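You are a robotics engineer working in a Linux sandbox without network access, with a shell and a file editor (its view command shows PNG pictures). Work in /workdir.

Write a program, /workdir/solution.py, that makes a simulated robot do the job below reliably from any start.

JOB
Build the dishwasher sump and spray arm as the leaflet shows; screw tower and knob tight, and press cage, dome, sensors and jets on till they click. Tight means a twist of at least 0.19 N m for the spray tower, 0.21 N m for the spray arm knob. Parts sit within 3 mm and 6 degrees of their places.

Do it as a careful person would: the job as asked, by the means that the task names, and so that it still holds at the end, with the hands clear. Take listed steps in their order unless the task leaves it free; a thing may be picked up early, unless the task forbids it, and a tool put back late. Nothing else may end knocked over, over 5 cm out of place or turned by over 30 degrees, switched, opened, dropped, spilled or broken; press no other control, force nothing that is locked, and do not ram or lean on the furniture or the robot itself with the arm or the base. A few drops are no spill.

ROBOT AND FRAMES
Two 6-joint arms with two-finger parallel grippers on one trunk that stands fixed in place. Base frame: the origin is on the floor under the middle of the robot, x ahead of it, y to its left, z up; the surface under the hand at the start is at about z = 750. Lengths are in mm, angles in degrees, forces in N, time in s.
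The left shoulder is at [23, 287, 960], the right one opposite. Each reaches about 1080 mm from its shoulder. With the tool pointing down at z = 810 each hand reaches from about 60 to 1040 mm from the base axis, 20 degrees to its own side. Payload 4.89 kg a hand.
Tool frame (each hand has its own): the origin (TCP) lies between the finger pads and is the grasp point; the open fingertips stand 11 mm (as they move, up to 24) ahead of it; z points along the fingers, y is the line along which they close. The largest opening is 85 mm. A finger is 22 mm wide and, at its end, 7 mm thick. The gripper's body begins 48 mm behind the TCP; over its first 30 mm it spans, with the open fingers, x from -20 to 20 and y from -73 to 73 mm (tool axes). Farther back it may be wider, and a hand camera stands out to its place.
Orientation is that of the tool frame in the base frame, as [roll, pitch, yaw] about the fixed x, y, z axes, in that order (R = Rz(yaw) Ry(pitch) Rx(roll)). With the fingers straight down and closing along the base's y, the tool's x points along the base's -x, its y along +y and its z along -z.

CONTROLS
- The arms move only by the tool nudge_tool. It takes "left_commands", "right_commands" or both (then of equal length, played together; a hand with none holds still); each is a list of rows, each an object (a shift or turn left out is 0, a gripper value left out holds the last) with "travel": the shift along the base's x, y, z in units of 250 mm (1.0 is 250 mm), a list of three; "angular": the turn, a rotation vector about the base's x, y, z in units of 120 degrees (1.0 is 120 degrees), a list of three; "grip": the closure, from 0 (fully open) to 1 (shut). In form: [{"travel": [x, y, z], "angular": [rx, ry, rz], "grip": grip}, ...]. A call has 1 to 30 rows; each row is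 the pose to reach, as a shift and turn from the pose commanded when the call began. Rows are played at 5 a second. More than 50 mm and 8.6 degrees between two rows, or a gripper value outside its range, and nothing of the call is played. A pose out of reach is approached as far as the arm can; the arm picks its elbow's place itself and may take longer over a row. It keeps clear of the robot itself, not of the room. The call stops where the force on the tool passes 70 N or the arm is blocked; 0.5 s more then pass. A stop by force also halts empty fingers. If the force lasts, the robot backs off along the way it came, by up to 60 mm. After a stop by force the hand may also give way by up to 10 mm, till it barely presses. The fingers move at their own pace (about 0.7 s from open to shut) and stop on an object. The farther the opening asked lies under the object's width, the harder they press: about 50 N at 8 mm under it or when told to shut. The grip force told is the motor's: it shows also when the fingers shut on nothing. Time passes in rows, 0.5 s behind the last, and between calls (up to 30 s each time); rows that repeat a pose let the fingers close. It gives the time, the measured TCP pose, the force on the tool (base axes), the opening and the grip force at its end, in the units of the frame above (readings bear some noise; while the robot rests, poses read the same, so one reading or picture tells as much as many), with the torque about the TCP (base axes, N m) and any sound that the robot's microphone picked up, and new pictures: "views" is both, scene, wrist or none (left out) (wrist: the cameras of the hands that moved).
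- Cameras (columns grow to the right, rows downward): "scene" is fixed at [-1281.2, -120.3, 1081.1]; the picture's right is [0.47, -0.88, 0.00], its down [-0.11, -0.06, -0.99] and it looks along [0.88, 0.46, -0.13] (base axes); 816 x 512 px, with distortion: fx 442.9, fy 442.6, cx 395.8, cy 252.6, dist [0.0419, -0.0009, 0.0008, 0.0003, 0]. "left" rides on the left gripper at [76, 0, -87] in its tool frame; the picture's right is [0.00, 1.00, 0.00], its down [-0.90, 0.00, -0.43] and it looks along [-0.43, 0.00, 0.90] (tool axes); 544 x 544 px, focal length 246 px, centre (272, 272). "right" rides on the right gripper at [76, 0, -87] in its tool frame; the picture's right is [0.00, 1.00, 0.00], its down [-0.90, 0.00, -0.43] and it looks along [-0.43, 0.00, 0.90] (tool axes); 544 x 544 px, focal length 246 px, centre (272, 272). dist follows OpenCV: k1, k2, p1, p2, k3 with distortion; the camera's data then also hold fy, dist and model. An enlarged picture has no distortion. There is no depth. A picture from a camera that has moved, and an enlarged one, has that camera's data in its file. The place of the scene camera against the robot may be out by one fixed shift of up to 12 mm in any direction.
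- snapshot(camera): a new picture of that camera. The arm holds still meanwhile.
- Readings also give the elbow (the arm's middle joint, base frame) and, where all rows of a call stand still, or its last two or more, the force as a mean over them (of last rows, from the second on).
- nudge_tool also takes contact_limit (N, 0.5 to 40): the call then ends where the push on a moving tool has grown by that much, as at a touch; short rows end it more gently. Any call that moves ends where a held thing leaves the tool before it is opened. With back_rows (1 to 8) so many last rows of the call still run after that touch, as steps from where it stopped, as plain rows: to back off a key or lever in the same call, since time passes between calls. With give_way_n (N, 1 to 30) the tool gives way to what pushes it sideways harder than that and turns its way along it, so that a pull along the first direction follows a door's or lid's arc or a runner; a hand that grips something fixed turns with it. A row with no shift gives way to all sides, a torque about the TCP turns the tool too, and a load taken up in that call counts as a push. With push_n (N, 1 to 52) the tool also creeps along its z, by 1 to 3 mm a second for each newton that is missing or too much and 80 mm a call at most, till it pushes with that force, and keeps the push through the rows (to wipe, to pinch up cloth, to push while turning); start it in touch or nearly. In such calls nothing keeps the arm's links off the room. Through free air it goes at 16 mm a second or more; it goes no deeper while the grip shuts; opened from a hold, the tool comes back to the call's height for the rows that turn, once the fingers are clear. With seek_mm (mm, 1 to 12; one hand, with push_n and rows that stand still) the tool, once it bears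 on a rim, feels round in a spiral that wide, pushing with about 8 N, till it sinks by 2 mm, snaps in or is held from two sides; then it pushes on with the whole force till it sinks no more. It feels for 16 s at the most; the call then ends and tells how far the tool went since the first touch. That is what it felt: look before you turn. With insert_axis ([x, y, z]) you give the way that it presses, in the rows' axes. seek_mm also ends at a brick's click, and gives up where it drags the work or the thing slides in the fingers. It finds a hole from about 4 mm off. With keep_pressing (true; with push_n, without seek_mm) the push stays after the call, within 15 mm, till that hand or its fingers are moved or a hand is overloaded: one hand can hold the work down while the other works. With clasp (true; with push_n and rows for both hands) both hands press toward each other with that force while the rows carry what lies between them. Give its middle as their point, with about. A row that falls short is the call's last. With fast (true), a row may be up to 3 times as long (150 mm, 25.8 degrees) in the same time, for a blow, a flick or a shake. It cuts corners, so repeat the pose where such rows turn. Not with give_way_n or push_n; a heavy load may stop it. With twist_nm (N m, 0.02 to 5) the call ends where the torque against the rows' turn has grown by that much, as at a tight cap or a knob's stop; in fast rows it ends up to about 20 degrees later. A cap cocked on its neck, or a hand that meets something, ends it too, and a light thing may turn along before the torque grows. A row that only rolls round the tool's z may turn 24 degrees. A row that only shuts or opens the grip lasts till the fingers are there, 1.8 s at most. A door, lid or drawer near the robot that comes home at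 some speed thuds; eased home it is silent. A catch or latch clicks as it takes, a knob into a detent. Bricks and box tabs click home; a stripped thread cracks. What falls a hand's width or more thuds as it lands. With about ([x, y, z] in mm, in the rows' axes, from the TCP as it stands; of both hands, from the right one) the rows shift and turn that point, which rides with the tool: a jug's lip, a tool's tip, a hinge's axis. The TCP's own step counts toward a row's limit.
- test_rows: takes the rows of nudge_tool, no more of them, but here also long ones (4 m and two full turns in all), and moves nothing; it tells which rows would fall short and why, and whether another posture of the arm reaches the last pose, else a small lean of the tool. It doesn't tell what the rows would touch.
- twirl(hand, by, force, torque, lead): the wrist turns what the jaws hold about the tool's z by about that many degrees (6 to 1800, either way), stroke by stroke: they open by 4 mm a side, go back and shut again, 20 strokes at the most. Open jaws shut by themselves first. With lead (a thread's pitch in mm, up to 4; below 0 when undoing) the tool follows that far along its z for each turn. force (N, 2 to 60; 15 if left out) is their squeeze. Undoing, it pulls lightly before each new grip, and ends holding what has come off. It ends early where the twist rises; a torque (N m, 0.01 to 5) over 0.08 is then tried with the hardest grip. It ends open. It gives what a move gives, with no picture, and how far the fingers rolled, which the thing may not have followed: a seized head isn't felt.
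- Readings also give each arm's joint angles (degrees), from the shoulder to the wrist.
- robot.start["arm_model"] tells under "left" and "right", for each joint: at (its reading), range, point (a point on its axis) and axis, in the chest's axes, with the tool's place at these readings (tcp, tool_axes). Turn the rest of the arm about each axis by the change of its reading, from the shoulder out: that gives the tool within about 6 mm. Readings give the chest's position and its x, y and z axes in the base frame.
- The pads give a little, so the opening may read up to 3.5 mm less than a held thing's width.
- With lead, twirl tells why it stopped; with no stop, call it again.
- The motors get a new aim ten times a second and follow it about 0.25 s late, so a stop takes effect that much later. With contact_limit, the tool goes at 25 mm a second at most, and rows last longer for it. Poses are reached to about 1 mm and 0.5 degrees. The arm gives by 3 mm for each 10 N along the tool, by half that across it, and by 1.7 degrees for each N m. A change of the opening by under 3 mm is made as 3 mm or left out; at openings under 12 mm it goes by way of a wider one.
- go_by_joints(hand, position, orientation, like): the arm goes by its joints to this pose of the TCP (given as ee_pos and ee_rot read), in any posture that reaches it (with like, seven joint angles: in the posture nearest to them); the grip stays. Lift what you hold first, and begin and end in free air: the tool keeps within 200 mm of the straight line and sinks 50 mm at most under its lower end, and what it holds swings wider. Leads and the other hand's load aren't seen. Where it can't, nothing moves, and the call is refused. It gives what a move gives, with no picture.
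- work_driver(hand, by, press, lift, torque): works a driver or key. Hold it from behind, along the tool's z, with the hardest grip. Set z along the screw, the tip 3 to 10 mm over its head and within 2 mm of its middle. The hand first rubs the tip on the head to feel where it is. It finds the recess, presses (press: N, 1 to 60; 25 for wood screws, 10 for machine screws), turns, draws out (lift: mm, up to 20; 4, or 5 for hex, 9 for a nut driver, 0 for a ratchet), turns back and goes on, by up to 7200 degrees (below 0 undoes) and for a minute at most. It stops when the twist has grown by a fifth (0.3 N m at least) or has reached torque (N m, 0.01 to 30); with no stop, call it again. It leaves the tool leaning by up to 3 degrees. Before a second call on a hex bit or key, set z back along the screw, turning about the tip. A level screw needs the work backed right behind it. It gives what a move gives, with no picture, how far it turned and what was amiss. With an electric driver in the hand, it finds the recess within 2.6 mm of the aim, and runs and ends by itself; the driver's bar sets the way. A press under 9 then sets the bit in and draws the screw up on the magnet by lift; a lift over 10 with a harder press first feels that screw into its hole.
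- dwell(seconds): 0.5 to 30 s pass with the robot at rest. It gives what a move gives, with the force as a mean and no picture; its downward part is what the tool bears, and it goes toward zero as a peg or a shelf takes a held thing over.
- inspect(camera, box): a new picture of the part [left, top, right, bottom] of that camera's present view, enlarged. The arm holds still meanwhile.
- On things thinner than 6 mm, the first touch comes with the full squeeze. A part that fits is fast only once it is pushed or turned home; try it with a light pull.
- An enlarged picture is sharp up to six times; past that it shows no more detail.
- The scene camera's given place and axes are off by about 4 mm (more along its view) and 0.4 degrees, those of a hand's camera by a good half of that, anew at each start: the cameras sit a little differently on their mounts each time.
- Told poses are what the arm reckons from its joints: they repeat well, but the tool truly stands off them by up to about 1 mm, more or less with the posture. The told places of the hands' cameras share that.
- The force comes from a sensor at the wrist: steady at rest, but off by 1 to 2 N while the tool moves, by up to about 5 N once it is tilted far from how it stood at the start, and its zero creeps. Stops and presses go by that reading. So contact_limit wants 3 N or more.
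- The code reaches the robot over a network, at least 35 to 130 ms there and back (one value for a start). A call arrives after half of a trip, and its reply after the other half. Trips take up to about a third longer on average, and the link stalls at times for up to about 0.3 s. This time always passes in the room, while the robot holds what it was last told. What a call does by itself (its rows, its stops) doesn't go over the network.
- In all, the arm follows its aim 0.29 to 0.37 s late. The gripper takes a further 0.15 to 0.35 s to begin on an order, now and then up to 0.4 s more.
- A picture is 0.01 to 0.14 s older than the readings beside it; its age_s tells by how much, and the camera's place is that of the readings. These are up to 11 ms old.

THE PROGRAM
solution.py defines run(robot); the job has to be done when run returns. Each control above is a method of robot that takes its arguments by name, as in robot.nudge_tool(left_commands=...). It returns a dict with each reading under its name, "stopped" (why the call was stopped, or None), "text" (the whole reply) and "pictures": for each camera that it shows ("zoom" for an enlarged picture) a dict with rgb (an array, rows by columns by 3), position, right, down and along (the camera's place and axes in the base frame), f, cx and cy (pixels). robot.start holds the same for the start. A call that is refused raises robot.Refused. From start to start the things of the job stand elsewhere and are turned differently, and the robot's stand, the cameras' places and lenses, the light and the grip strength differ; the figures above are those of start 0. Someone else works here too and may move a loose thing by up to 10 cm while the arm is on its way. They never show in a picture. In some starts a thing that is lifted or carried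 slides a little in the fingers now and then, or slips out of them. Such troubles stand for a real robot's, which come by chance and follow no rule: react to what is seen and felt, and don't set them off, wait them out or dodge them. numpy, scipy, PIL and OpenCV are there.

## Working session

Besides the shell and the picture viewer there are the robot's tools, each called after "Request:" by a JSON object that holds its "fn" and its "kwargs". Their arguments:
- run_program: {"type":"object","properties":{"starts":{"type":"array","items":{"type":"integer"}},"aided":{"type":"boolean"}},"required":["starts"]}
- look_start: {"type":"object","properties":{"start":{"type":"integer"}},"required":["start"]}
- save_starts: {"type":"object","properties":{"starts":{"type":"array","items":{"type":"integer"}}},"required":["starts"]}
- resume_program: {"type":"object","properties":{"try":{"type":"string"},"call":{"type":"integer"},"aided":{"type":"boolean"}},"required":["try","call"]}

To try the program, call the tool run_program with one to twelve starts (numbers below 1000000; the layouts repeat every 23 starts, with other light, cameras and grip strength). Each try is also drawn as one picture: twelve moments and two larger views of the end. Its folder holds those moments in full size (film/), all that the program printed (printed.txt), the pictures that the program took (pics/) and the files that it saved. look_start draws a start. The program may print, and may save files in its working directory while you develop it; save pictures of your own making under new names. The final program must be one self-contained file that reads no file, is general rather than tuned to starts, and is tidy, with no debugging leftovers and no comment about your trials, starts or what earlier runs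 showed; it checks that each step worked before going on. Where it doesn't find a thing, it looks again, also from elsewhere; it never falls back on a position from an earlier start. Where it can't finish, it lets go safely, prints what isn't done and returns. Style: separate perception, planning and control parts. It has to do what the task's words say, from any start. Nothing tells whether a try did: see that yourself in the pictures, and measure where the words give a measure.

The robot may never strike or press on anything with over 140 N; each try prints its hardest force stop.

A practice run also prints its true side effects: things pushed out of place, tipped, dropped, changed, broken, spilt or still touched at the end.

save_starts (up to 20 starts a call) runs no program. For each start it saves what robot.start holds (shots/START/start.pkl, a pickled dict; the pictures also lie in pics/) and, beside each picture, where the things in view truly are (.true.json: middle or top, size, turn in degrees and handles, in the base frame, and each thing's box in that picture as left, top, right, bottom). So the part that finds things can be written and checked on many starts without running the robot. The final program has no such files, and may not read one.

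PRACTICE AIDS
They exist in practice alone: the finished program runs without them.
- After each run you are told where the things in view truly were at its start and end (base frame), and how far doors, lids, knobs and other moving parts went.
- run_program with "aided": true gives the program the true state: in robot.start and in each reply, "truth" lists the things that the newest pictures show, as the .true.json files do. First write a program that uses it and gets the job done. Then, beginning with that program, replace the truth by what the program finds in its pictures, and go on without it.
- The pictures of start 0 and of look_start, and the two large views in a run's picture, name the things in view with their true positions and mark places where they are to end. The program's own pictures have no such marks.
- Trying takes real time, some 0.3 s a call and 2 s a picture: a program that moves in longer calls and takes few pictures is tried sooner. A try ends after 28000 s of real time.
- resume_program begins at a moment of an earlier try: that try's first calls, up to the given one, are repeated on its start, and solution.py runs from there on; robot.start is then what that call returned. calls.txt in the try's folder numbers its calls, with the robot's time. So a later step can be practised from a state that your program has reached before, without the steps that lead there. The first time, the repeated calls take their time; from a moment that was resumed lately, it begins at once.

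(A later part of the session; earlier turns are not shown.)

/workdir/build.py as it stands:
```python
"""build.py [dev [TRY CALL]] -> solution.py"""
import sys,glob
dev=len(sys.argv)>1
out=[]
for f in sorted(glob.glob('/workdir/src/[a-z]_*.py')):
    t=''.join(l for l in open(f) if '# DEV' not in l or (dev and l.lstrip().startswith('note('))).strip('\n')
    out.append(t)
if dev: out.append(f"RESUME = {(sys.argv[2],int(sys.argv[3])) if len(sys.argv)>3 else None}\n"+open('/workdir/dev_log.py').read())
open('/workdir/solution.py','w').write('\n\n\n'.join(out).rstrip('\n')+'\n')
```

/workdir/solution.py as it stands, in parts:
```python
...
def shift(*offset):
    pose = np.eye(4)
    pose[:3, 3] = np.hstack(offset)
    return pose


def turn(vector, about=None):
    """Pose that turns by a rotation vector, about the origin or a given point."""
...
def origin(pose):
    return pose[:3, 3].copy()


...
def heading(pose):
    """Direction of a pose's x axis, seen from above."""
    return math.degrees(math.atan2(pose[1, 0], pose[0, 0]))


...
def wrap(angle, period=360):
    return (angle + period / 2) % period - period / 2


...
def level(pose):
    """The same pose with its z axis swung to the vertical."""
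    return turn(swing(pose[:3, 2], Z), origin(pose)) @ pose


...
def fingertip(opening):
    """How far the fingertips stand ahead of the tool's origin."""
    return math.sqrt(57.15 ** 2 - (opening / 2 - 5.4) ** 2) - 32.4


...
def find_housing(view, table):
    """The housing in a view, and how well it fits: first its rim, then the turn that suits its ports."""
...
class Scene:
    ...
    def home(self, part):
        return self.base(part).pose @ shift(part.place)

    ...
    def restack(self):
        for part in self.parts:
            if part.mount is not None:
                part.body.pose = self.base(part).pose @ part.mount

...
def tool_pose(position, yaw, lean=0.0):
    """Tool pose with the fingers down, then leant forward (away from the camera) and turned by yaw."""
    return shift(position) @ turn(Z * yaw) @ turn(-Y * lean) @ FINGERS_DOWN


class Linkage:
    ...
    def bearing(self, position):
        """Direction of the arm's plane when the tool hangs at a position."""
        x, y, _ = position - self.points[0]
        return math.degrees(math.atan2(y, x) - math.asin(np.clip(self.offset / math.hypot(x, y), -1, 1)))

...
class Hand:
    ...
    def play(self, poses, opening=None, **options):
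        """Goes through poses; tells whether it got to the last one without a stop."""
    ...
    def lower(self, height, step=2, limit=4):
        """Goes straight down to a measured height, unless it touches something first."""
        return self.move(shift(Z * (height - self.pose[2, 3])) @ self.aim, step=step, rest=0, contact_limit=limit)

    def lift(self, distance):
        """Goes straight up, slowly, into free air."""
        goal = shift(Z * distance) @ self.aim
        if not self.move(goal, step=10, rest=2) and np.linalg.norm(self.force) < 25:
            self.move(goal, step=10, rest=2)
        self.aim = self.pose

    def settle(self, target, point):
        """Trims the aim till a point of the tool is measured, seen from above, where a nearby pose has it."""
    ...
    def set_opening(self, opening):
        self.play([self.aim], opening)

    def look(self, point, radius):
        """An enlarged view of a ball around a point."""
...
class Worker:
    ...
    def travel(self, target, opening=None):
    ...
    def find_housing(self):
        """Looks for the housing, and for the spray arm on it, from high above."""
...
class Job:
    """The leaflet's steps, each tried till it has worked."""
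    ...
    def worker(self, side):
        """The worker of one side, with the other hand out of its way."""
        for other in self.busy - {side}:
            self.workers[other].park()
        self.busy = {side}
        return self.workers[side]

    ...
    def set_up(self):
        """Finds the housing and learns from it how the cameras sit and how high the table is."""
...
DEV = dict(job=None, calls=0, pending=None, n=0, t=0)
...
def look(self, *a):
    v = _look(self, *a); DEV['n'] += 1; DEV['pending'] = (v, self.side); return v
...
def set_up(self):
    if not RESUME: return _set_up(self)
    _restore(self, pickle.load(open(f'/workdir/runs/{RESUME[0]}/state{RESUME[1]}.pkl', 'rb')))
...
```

Request:
{"fn": "resume_program", "kwargs": {"try": "024_start2", "call": 512, "aided": true}}

```text
start 2: the program ran to its end; ended at 1153 s after 194 calls; force stops 0; side effects: none; picture: runs/026_start2/film.png
truly, at the start (base frame, mm): sump housing middle [600.0, 57.0, 784.0], turned -138.0 degrees; check ball middle [902.0, 283.0, 767.0], turned 74.0 degrees; overfill float middle [716.0, 272.0, 768.0], turned -75.0 degrees; sump screen middle [840.0, 187.0, 765.0], turned -45.0 degrees; diverter disc middle [320.0, -136.0, 769.0], turned -135.0 degrees; fine filter middle [481.0, -184.0, 775.0], turned -135.0 degrees; coarse filter middle [423.0, -242.0, 782.0], turned -135.0 degrees; arm bearing ring middle [457.0, -95.0, 762.0], turned -135.0 degrees; lower spray arm middle [722.0, -77.0, 761.0], turned -134.0 degrees; ball cage middle [768.0, 312.0, 770.0], turned -135.0 degrees; float dome middle [682.0, 226.0, 775.0], turned -135.0 degrees; turbidity sensor middle [430.0, -20.0, 773.0], turned -135.0 degrees; heat sensor middle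 [373.0, -76.0, 770.0], turned -135.0 degrees; spray tower middle [539.0, -126.0, 797.0], turned -135.0 degrees; spray arm knob middle [372.0, -191.0, 766.0], turned -20.0 degrees; blue spray jet middle [731.0, 348.0, 757.0], turned -56.0 degrees
truly, at the end (base frame, mm): sump housing middle [600.0, 57.0, 784.0], turned -138.0 degrees; sump screen middle [588.0, 70.0, 793.0], turned -137.0 degrees; fine filter middle [563.0, 98.0, 803.0], turned -135.0 degrees; coarse filter middle [563.0, 98.0, 814.0], turned 42.0 degrees; lower spray arm middle [614.0, 40.0, 861.0], turned 14.0 degrees; ball cage middle [677.0, 72.0, 806.0], turned -135.0 degrees; float dome middle [637.0, 120.0, 808.0], turned -166.0 degrees; turbidity sensor middle [576.0, -19.0, 804.0], turned -138.0 degrees; heat sensor middle [533.0, 23.0, 800.0], turned -137.0 degrees; spray tower middle [614.0, 40.0, 838.0], turned 92.0 degrees; spray arm knob middle [614.0, 40.0, 877.0], turned 153.0 degrees; blue spray jet middle [731.0, 348.0, 757.0], turned -56.0 degrees; blue spray jet middle [796.0, 273.0, 765.0], turned 1.0 degrees; orange spray jet middle [738.0, 207.0, 765.0], turned 61.0 degrees; orange spray jet middle [825.0, 334.0, 765.0], turned 131.0 degrees; filter parts board middle [431.0, -134.0, 757.0], turned -135.0 degrees
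.9  4.4] 
  [644 p34] tighten 44 0.47 [ 1.1 -0.2  4.6] 
  [646 p35] tighten 46 0.45 [ 3.3 -0.8  4.5] 
  [647 p35] TRUE {'tower': -130, ' knob': -51, 'y arm': 171} -138.00
  [648 p36] tighten 48 0.42 [ 3.5 -0.2  4.7] 
  [650 p37] tighten 50 0.38 [ 3.4 -0.8  4.3] 
  [652 p38] tighten 52 0.37 [ 1.4 -0.3  4.3] 
  [654 p39] tighten 54 0.34 [ 1.4 -0.7  4.6] 
  [656 p40] tighten 56 0.33 [ 1.3 -0.9  4.3] 
  [658 p41] tighten 58 0.30 [ 0.8 -0.5  4.8] 
  [659 p41] TRUE {'tower': -130, ' knob': -52, 'y arm': 171} -138.00
  [660 p42] tighten 60 0.26 [ 1.  -0.1  5.2] 
  [662 p43] tighten 62 0.26 [ 1.  -1.   4.8] 
  [663 p43] TRUE {'tower': -130, ' knob': -52, 'y arm': 170} -138.00
  [664 p44] tighten 64 0.43 [ 1.9 -0.9  5.3] 
  [666 p45] tighten 66 0.55 [ 2.  -1.4  5.2] 
  [668 p46] tighten 68 0.66 [ 1.  -0.7  4.4] 
  [669 p46] TRUE {'tower': -130, ' knob': -53, 'y arm': 170} -138.00
  [673 p47] housing 0.63 [-0.1 -0.2  0. ] -137.87
  [673 p47] arm 0.60 [ -0.2  -0.1 -10.5] [ 0.3 -0.5 -0. ]
  [678 p47] hub 44.00 [ 0.1 -0.5  1. ]
  [680 p47] TRUE {'tower': -130, ' knob': -54, 'y arm': 168} -138.00
  [681 p48] hubturn 2 0.21 [-1.9 -2.1 10.9] 
  [682 p48] TRUE {'tower': -130, ' knob': -56, 'y arm': 166} -138.00
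  [683 p49] hubturn 4 0.25 [-1.4 -1.9 10.8] 
  [684 p49] TRUE {'tower': -130, ' knob': -58, 'y arm': 164} -138.00
  [685 p50] hubturn 6 0.26 [-1.2 -1.4 11.3] 
  [686 p50] TRUE {'tower': -130, ' knob': -60, 'y arm': 162} -138.00
  [687 p51] hubturn 8 0.26 [-1.  -1.3 10.8] 
  [688 p51] TRUE {'tower': -130, ' knob': -61, 'y arm': 161} -138.00
  [689 p52] hubturn 10 0.32 [-0.9 -1.6 11.6] 
  [690 p52] TRUE {'tower': -130, ' knob': -63, 'y arm': 159} -138.00
  [691 p53] hubturn 12 0.33 [-1.9 -2.  11.3] 
  [692 p53] TRUE {'tower': -130, ' knob': -65, 'y arm': 157} -138.00
  [693 p54] hubturn 14 0.26 [ 0.6 -1.4 11.1] 
  [694 p54] TRUE {'tower': -130, ' knob': -66, 'y arm': 156} -138.00
  [695 p55] hubturn 16 0.27 [ 0.6 -1.6 10.6] 
  [696 p55] TRUE {'tower': -130, ' knob': -68, 'y arm': 154} -138.00
  [697 p56] hubturn 18 0.29 [ 1.2 -1.7 10.6] 
  [698 p56] TRUE {'tower': -130, ' knob': -69, 'y arm': 153} -138.00
  [699 p57] hubturn 20 0.19 [ 0.5 -2.1 10.1] 
  [700 p57] TRUE {'tower': -130, ' knob': -70, 'y arm': 152} -138.00
  [701 p57] TRUE {'tower': -130, ' knob': -69, 'y arm': 152} -138.00
  [704 p58] housing 0.58 [0.3 0.4 0. ] -137.84
  [704 p58] arm 0.63 [ -0.1  -0.1 -27.6] [ 0.3 -0.4 -0.1]
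Not done: orange jet, orange jet, blue jet, blue jet.
calls 706 t 1153.4 cpu 12
```

```bash
cd /workdir && grep -E "TRUE|stroke|tighten|inserted" runs/026_start2/printed.txt | sed -E "s/\{'tower': //; s/' knob': //; s/'y arm': //; s/ -138.00//; s/ p[0-9]+\]//" | tr -s ' ' | head -62 | paste - - | cut -c1-130
```

```text
 [514 TRUE -130, 179}	 [526 TRUE -130, -124, 179}
 [527 TRUE -130, -15, 179}	 [532 inserted 7.90 0 [0.6 1. 0.5]
 [533 TRUE -130, -172, 179}	 [534 TRUE -130, 46, 179}
 [535 stroke 300.10 True 0.04 [-3.3 -0.6 3.8] -1.70 	 [548 TRUE -130, -112, 179}
 [549 TRUE -130, 106, 179}	 [550 stroke 600.10 True 0.06 [-0.2 -3.6 3.8] -2.02 
 [561 TRUE -130, -53, 179}	 [562 TRUE -130, 165, 179}
 [563 stroke 900.30 True 0.02 [-0.8 -0.5 3. ] -1.41 	 [574 TRUE -130, 7, 179}
 [575 TRUE -130, -135, 179}	 [576 stroke 1200.30 True 0.02 [ 0.6 -0.6 3.2] -1.73 
 [587 TRUE -130, 67, 179}	 [588 TRUE -130, -32, 179}
 [589 stroke 1461.80 False -0.11 [0.8 0.5 0.6] -2.09 	 [590 TRUE -130, -31, -180}
 [601 TRUE -130, -33, 179}	 [602 tighten 2 0.15 [-0.1 -1.3 9. ] 
 [603 TRUE -130, -35, 179}	 [604 tighten 4 0.19 [ 0. -1.4 8.9] 
 [605 TRUE -130, -37, 179}	 [606 tighten 6 0.23 [ 0.1 -1.1 9. ] 
 [607 TRUE -130, -39, 178}	 [608 tighten 8 0.28 [-0.4 -1.2 8.9] 
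 [609 TRUE -130, -40, 178}	 [610 tighten 10 0.32 [0.3 1.1 8.8] 
 [611 TRUE -130, -41, 178}	 [612 tighten 12 0.30 [-0.5 -1.2 8.5] 
 [613 TRUE -130, -41, 177}	 [614 tighten 14 0.36 [0.2 0.9 8.6] 
 [615 TRUE -130, -43, 177}	 [616 tighten 16 0.41 [ 0.3 -1.3 9.1] 
 [617 TRUE -130, -44, 176}	 [618 tighten 18 0.43 [ 0.6 -1.1 8.9] 
 [620 tighten 20 0.46 [-0.1 -1.2 7.4] 	 [621 TRUE -130, -45, 176}
 [622 tighten 22 0.47 [-0.2 -0.9 7. ] 	 [623 TRUE -130, -46, 175}
 [624 tighten 24 0.50 [ 0.7 -0.2 6.6] 	 [625 TRUE -130, -47, 175}
 [626 tighten 26 0.49 [ 0.6 -1. 6.3] 	 [627 TRUE -130, -47, 174}
 [628 tighten 28 0.52 [ 1.1 -0.4 6.9] 	 [629 TRUE -130, -48, 174}
 [630 tighten 30 0.47 [4. 1.6 6.3] 	 [632 tighten 32 0.48 [ 1.6 -0.1 6.7] 
 [633 TRUE -130, -48, 173}	 [634 tighten 34 0.43 [ 0.4 -1.2 6.3] 
 [635 TRUE -130, -49, 173}	 [636 tighten 36 0.44 [ 0.8 -0.6 6.7] 
 [638 tighten 38 0.42 [ 0.4 -1.1 7.1] 	 [639 TRUE -130, -49, 172}
 [640 tighten 40 0.46 [ 0.6 -0.8 6.8] 	 [641 TRUE -130, -50, 172}
 [642 tighten 42 0.45 [ 0.7 -0.9 4.4] 	 [644 tighten 44 0.47 [ 1.1 -0.2 4.6] 
 [646 tighten 46 0.45 [ 3.3 -0.8 4.5] 	 [647 TRUE -130, -51, 171}
```

```bash
cd /workdir && export OMP_NUM_THREADS=1 OPENBLAS_NUM_THREADS=1 && sed -n '586,592p' runs/026_start2/calls.txt && cp runs/026_start2/state513.pkl runs/026_start2/state590.pkl && python3 build.py dev 026_start2 590 && cat > exp10.py <<'EOF'
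def _yaws():
    T={t['name']:t for t in DEV['truth']}; h=DEV['h']['yaw']
    return [round(wrap(T[n]['yaw']-h)) if n in T else None for n in ('spray tower','spray arm knob','lower spray arm')]
def turns(h,steps,tag,z):
    out=[]
    for d in steps:
        h.play([turn(-Z*d,origin(h.aim))@h.aim]*3); t=h.torque[2]-z; h.look(origin(h.pose),160); y=_yaws(); out.append(f'{t:.2f}:{y[1]}/{y[2]}')
        if abs(t)>0.75: break
    LOG.append(f'{tag} fz {h.force[2]:.0f} tower {y[0]} '+' '.join(out))
LOG=[]
def _build(self):
    self.set_up(); sc=self.scene; k=[p for p in sc.parts if p.kind.name=='knob'][0]; k.mount=shift(k.place); k.state='done'; sc.restack()
    w=self.worker('right'); h=w.hand; h.aim=h.pose; h.set_opening(44); h.lift(40)
    c=origin(sc.home(sc.arm)); b=h.linkage.bearing(c)
    def hub():
        w.find_housing(); arm=level(sc.arm.body.pose)
        T=tool_pose(c+Z*(1+fingertip(44)), b+40+wrap(heading(arm)-b-40,180)); w.travel(shift(Z*45)@T,58); h.settle(shift(Z*45)@T,np.zeros(3)); h.lower(T[2,3],4); h.play([h.aim]*3); z=h.torque[2]; h.set_opening(0); return z
    def knob():
        T=tool_pose(c+Z*(18+6.5+fingertip(32)), b+60); w.travel(shift(Z*30)@T,44); h.settle(shift(Z*30)@T,np.zeros(3)); h.lower(T[2,3],4); h.play([h.aim]*3); z=h.torque[2]; h.set_opening(0); return z
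    def off(o): h.set_opening(o); h.lift(50)
    PLAN(h,hub,knob,off)
    print('\n'.join(LOG))
Job.build=_build
note=lambda *a: None
EOF
cat exp10.py >> solution.py; cat >> solution.py <<'EOF'
def PLAN(h,hub,knob,off):
    z=hub(); turns(h,[0,-3,-3,-3],'hub ccw',z); turns(h,[4]*24,'hub cw',z); turns(h,[-4]*3,'hub ccw',z); off(58)
EOF
```

```text
586 1030.3 s nudge_tool
587 1035.4 s nudge_tool
588 1039.0 s nudge_tool
589 1039.0 s inspect
590 1040.4 s nudge_tool
591 1045.1 s nudge_tool
592 1046.5 s nudge_tool
```

Request:
{"fn": "resume_program", "kwargs": {"try": "026_start2", "call": 590, "aided": true}}

```text
start 2: the program ran to its end; ended at 1125 s after 83 calls; force stops 0; side effects: none; picture: runs/027_start2/film.png
truly, at the start (base frame, mm): sump housing middle [600.0, 57.0, 784.0], turned -138.0 degrees; check ball middle [902.0, 283.0, 767.0], turned 74.0 degrees; overfill float middle [716.0, 272.0, 768.0], turned -75.0 degrees; sump screen middle [840.0, 187.0, 765.0], turned -45.0 degrees; diverter disc middle [320.0, -136.0, 769.0], turned -135.0 degrees; fine filter middle [481.0, -184.0, 775.0], turned -135.0 degrees; coarse filter middle [423.0, -242.0, 782.0], turned -135.0 degrees; arm bearing ring middle [457.0, -95.0, 762.0], turned -135.0 degrees; lower spray arm middle [722.0, -77.0, 761.0], turned -134.0 degrees; ball cage middle [768.0, 312.0, 770.0], turned -135.0 degrees; float dome middle [682.0, 226.0, 775.0], turned -135.0 degrees; turbidity sensor middle [430.0, -20.0, 773.0], turned -135.0 degrees; heat sensor middle [373.0, -76.0, 770.0], turned -135.0 degrees; spray tower middle [539.0, -126.0, 797.0], turned -135.0 degrees; spray arm knob middle [372.0, -191.0, 766.0], turned -20.0 degrees; blue spray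 jet middle [731.0, 348.0, 757.0], turned -56.0 degrees
truly, at the end (base frame, mm): sump housing middle [600.0, 56.0, 784.0], turned -138.0 degrees; sump screen middle [588.0, 70.0, 793.0], turned -137.0 degrees; fine filter middle [563.0, 98.0, 803.0], turned -135.0 degrees; coarse filter middle [563.0, 98.0, 814.0], turned 42.0 degrees; arm bearing ring middle [614.0, 40.0, 847.0], turned -160.0 degrees; lower spray arm middle [614.0, 40.0, 861.0], turned -25.0 degrees; ball cage middle [677.0, 73.0, 806.0], turned -135.0 degrees; float dome middle [637.0, 120.0, 808.0], turned -166.0 degrees; turbidity sensor middle [576.0, -19.0, 804.0], turned -138.0 degrees; heat sensor middle [533.0, 23.0, 800.0], turned -137.0 degrees; spray tower middle [614.0, 40.0, 839.0], turned 99.0 degrees; spray arm knob middle [614.0, 40.0, 877.0], turned 134.0 degrees; blue spray jet middle [731.0, 348.0, 757.0], turned -56.0 degrees; blue spray jet middle [796.0, 273.0, 765.0], turned 1.0 degrees; orange spray jet middle [738.0, 207.0, 765.0], turned 61.0 degrees; orange spray jet middle [825.0, 334.0, 765.0], turned 131.0 degrees
hub ccw fz 1 tower -130 -0.01:-31/-180 -0.10:-29/-178 -0.04:-26/-175 -0.05:-26/-172
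hub cw fz 0 tower -130 0.06:-26/-176 0.07:-27/-179 0.08:-27/177 0.09:-30/173 0.11:-33/169 0.13:-37/165 0.15:-41/161 0.20:-45/157 0.21:-49/153 0.22:-53/149 0.23:-57/145 0.33:-61/141 0.27:-65/137 0.26:-67/135 0.24:-69/133 0.22:-71/131 0.26:-72/129 0.37:-76/125 0.34:-80/121 0.36:-84/118 0.40:-88/114 0.41:-91/110 0.45:-95/106 0.48:-99/102
hub ccw fz 1 tower -123 -0.14:-96/105 -0.16:-92/109 -0.15:-88/113
Not done: orange jet, orange jet, blue jet, blue jet.
calls 673 t 1125.2 cpu 5
```

```bash
cd /workdir; ls; wc -l src/*
```

```text
__pycache__
build.py
dev.py
dev_log.py
ed.py
exp1.py
exp10.py
exp2.py
exp3.py
exp4.py
exp5.py
exp6.py
exp7.py
exp8.py
exp9.py
exph.py
fit_h.py
fitdev.py
geo.py
mont.py
pics
runs
shots
show.py
solution.py
src
start0
t1.py
t10.py
t11.py
t12.py
t13.py
t14.py
t15.py
t16.py
t17.py
t18.py
t19.py
t2.py
t20.py
t21.py
t22.py
t23.py
t24.py
t3.py
t4.py
t5.py
t6.py
t7.py
t8.py
t9.py
tmp
truth.py
vis.py
   296 src/a_geometry.py
   175 src/b_models.py
   422 src/c_perception.py
   195 src/d_scene.py
   346 src/e_planning.py
   460 src/f_control.py
   221 src/g_job.py
  2115 total
```

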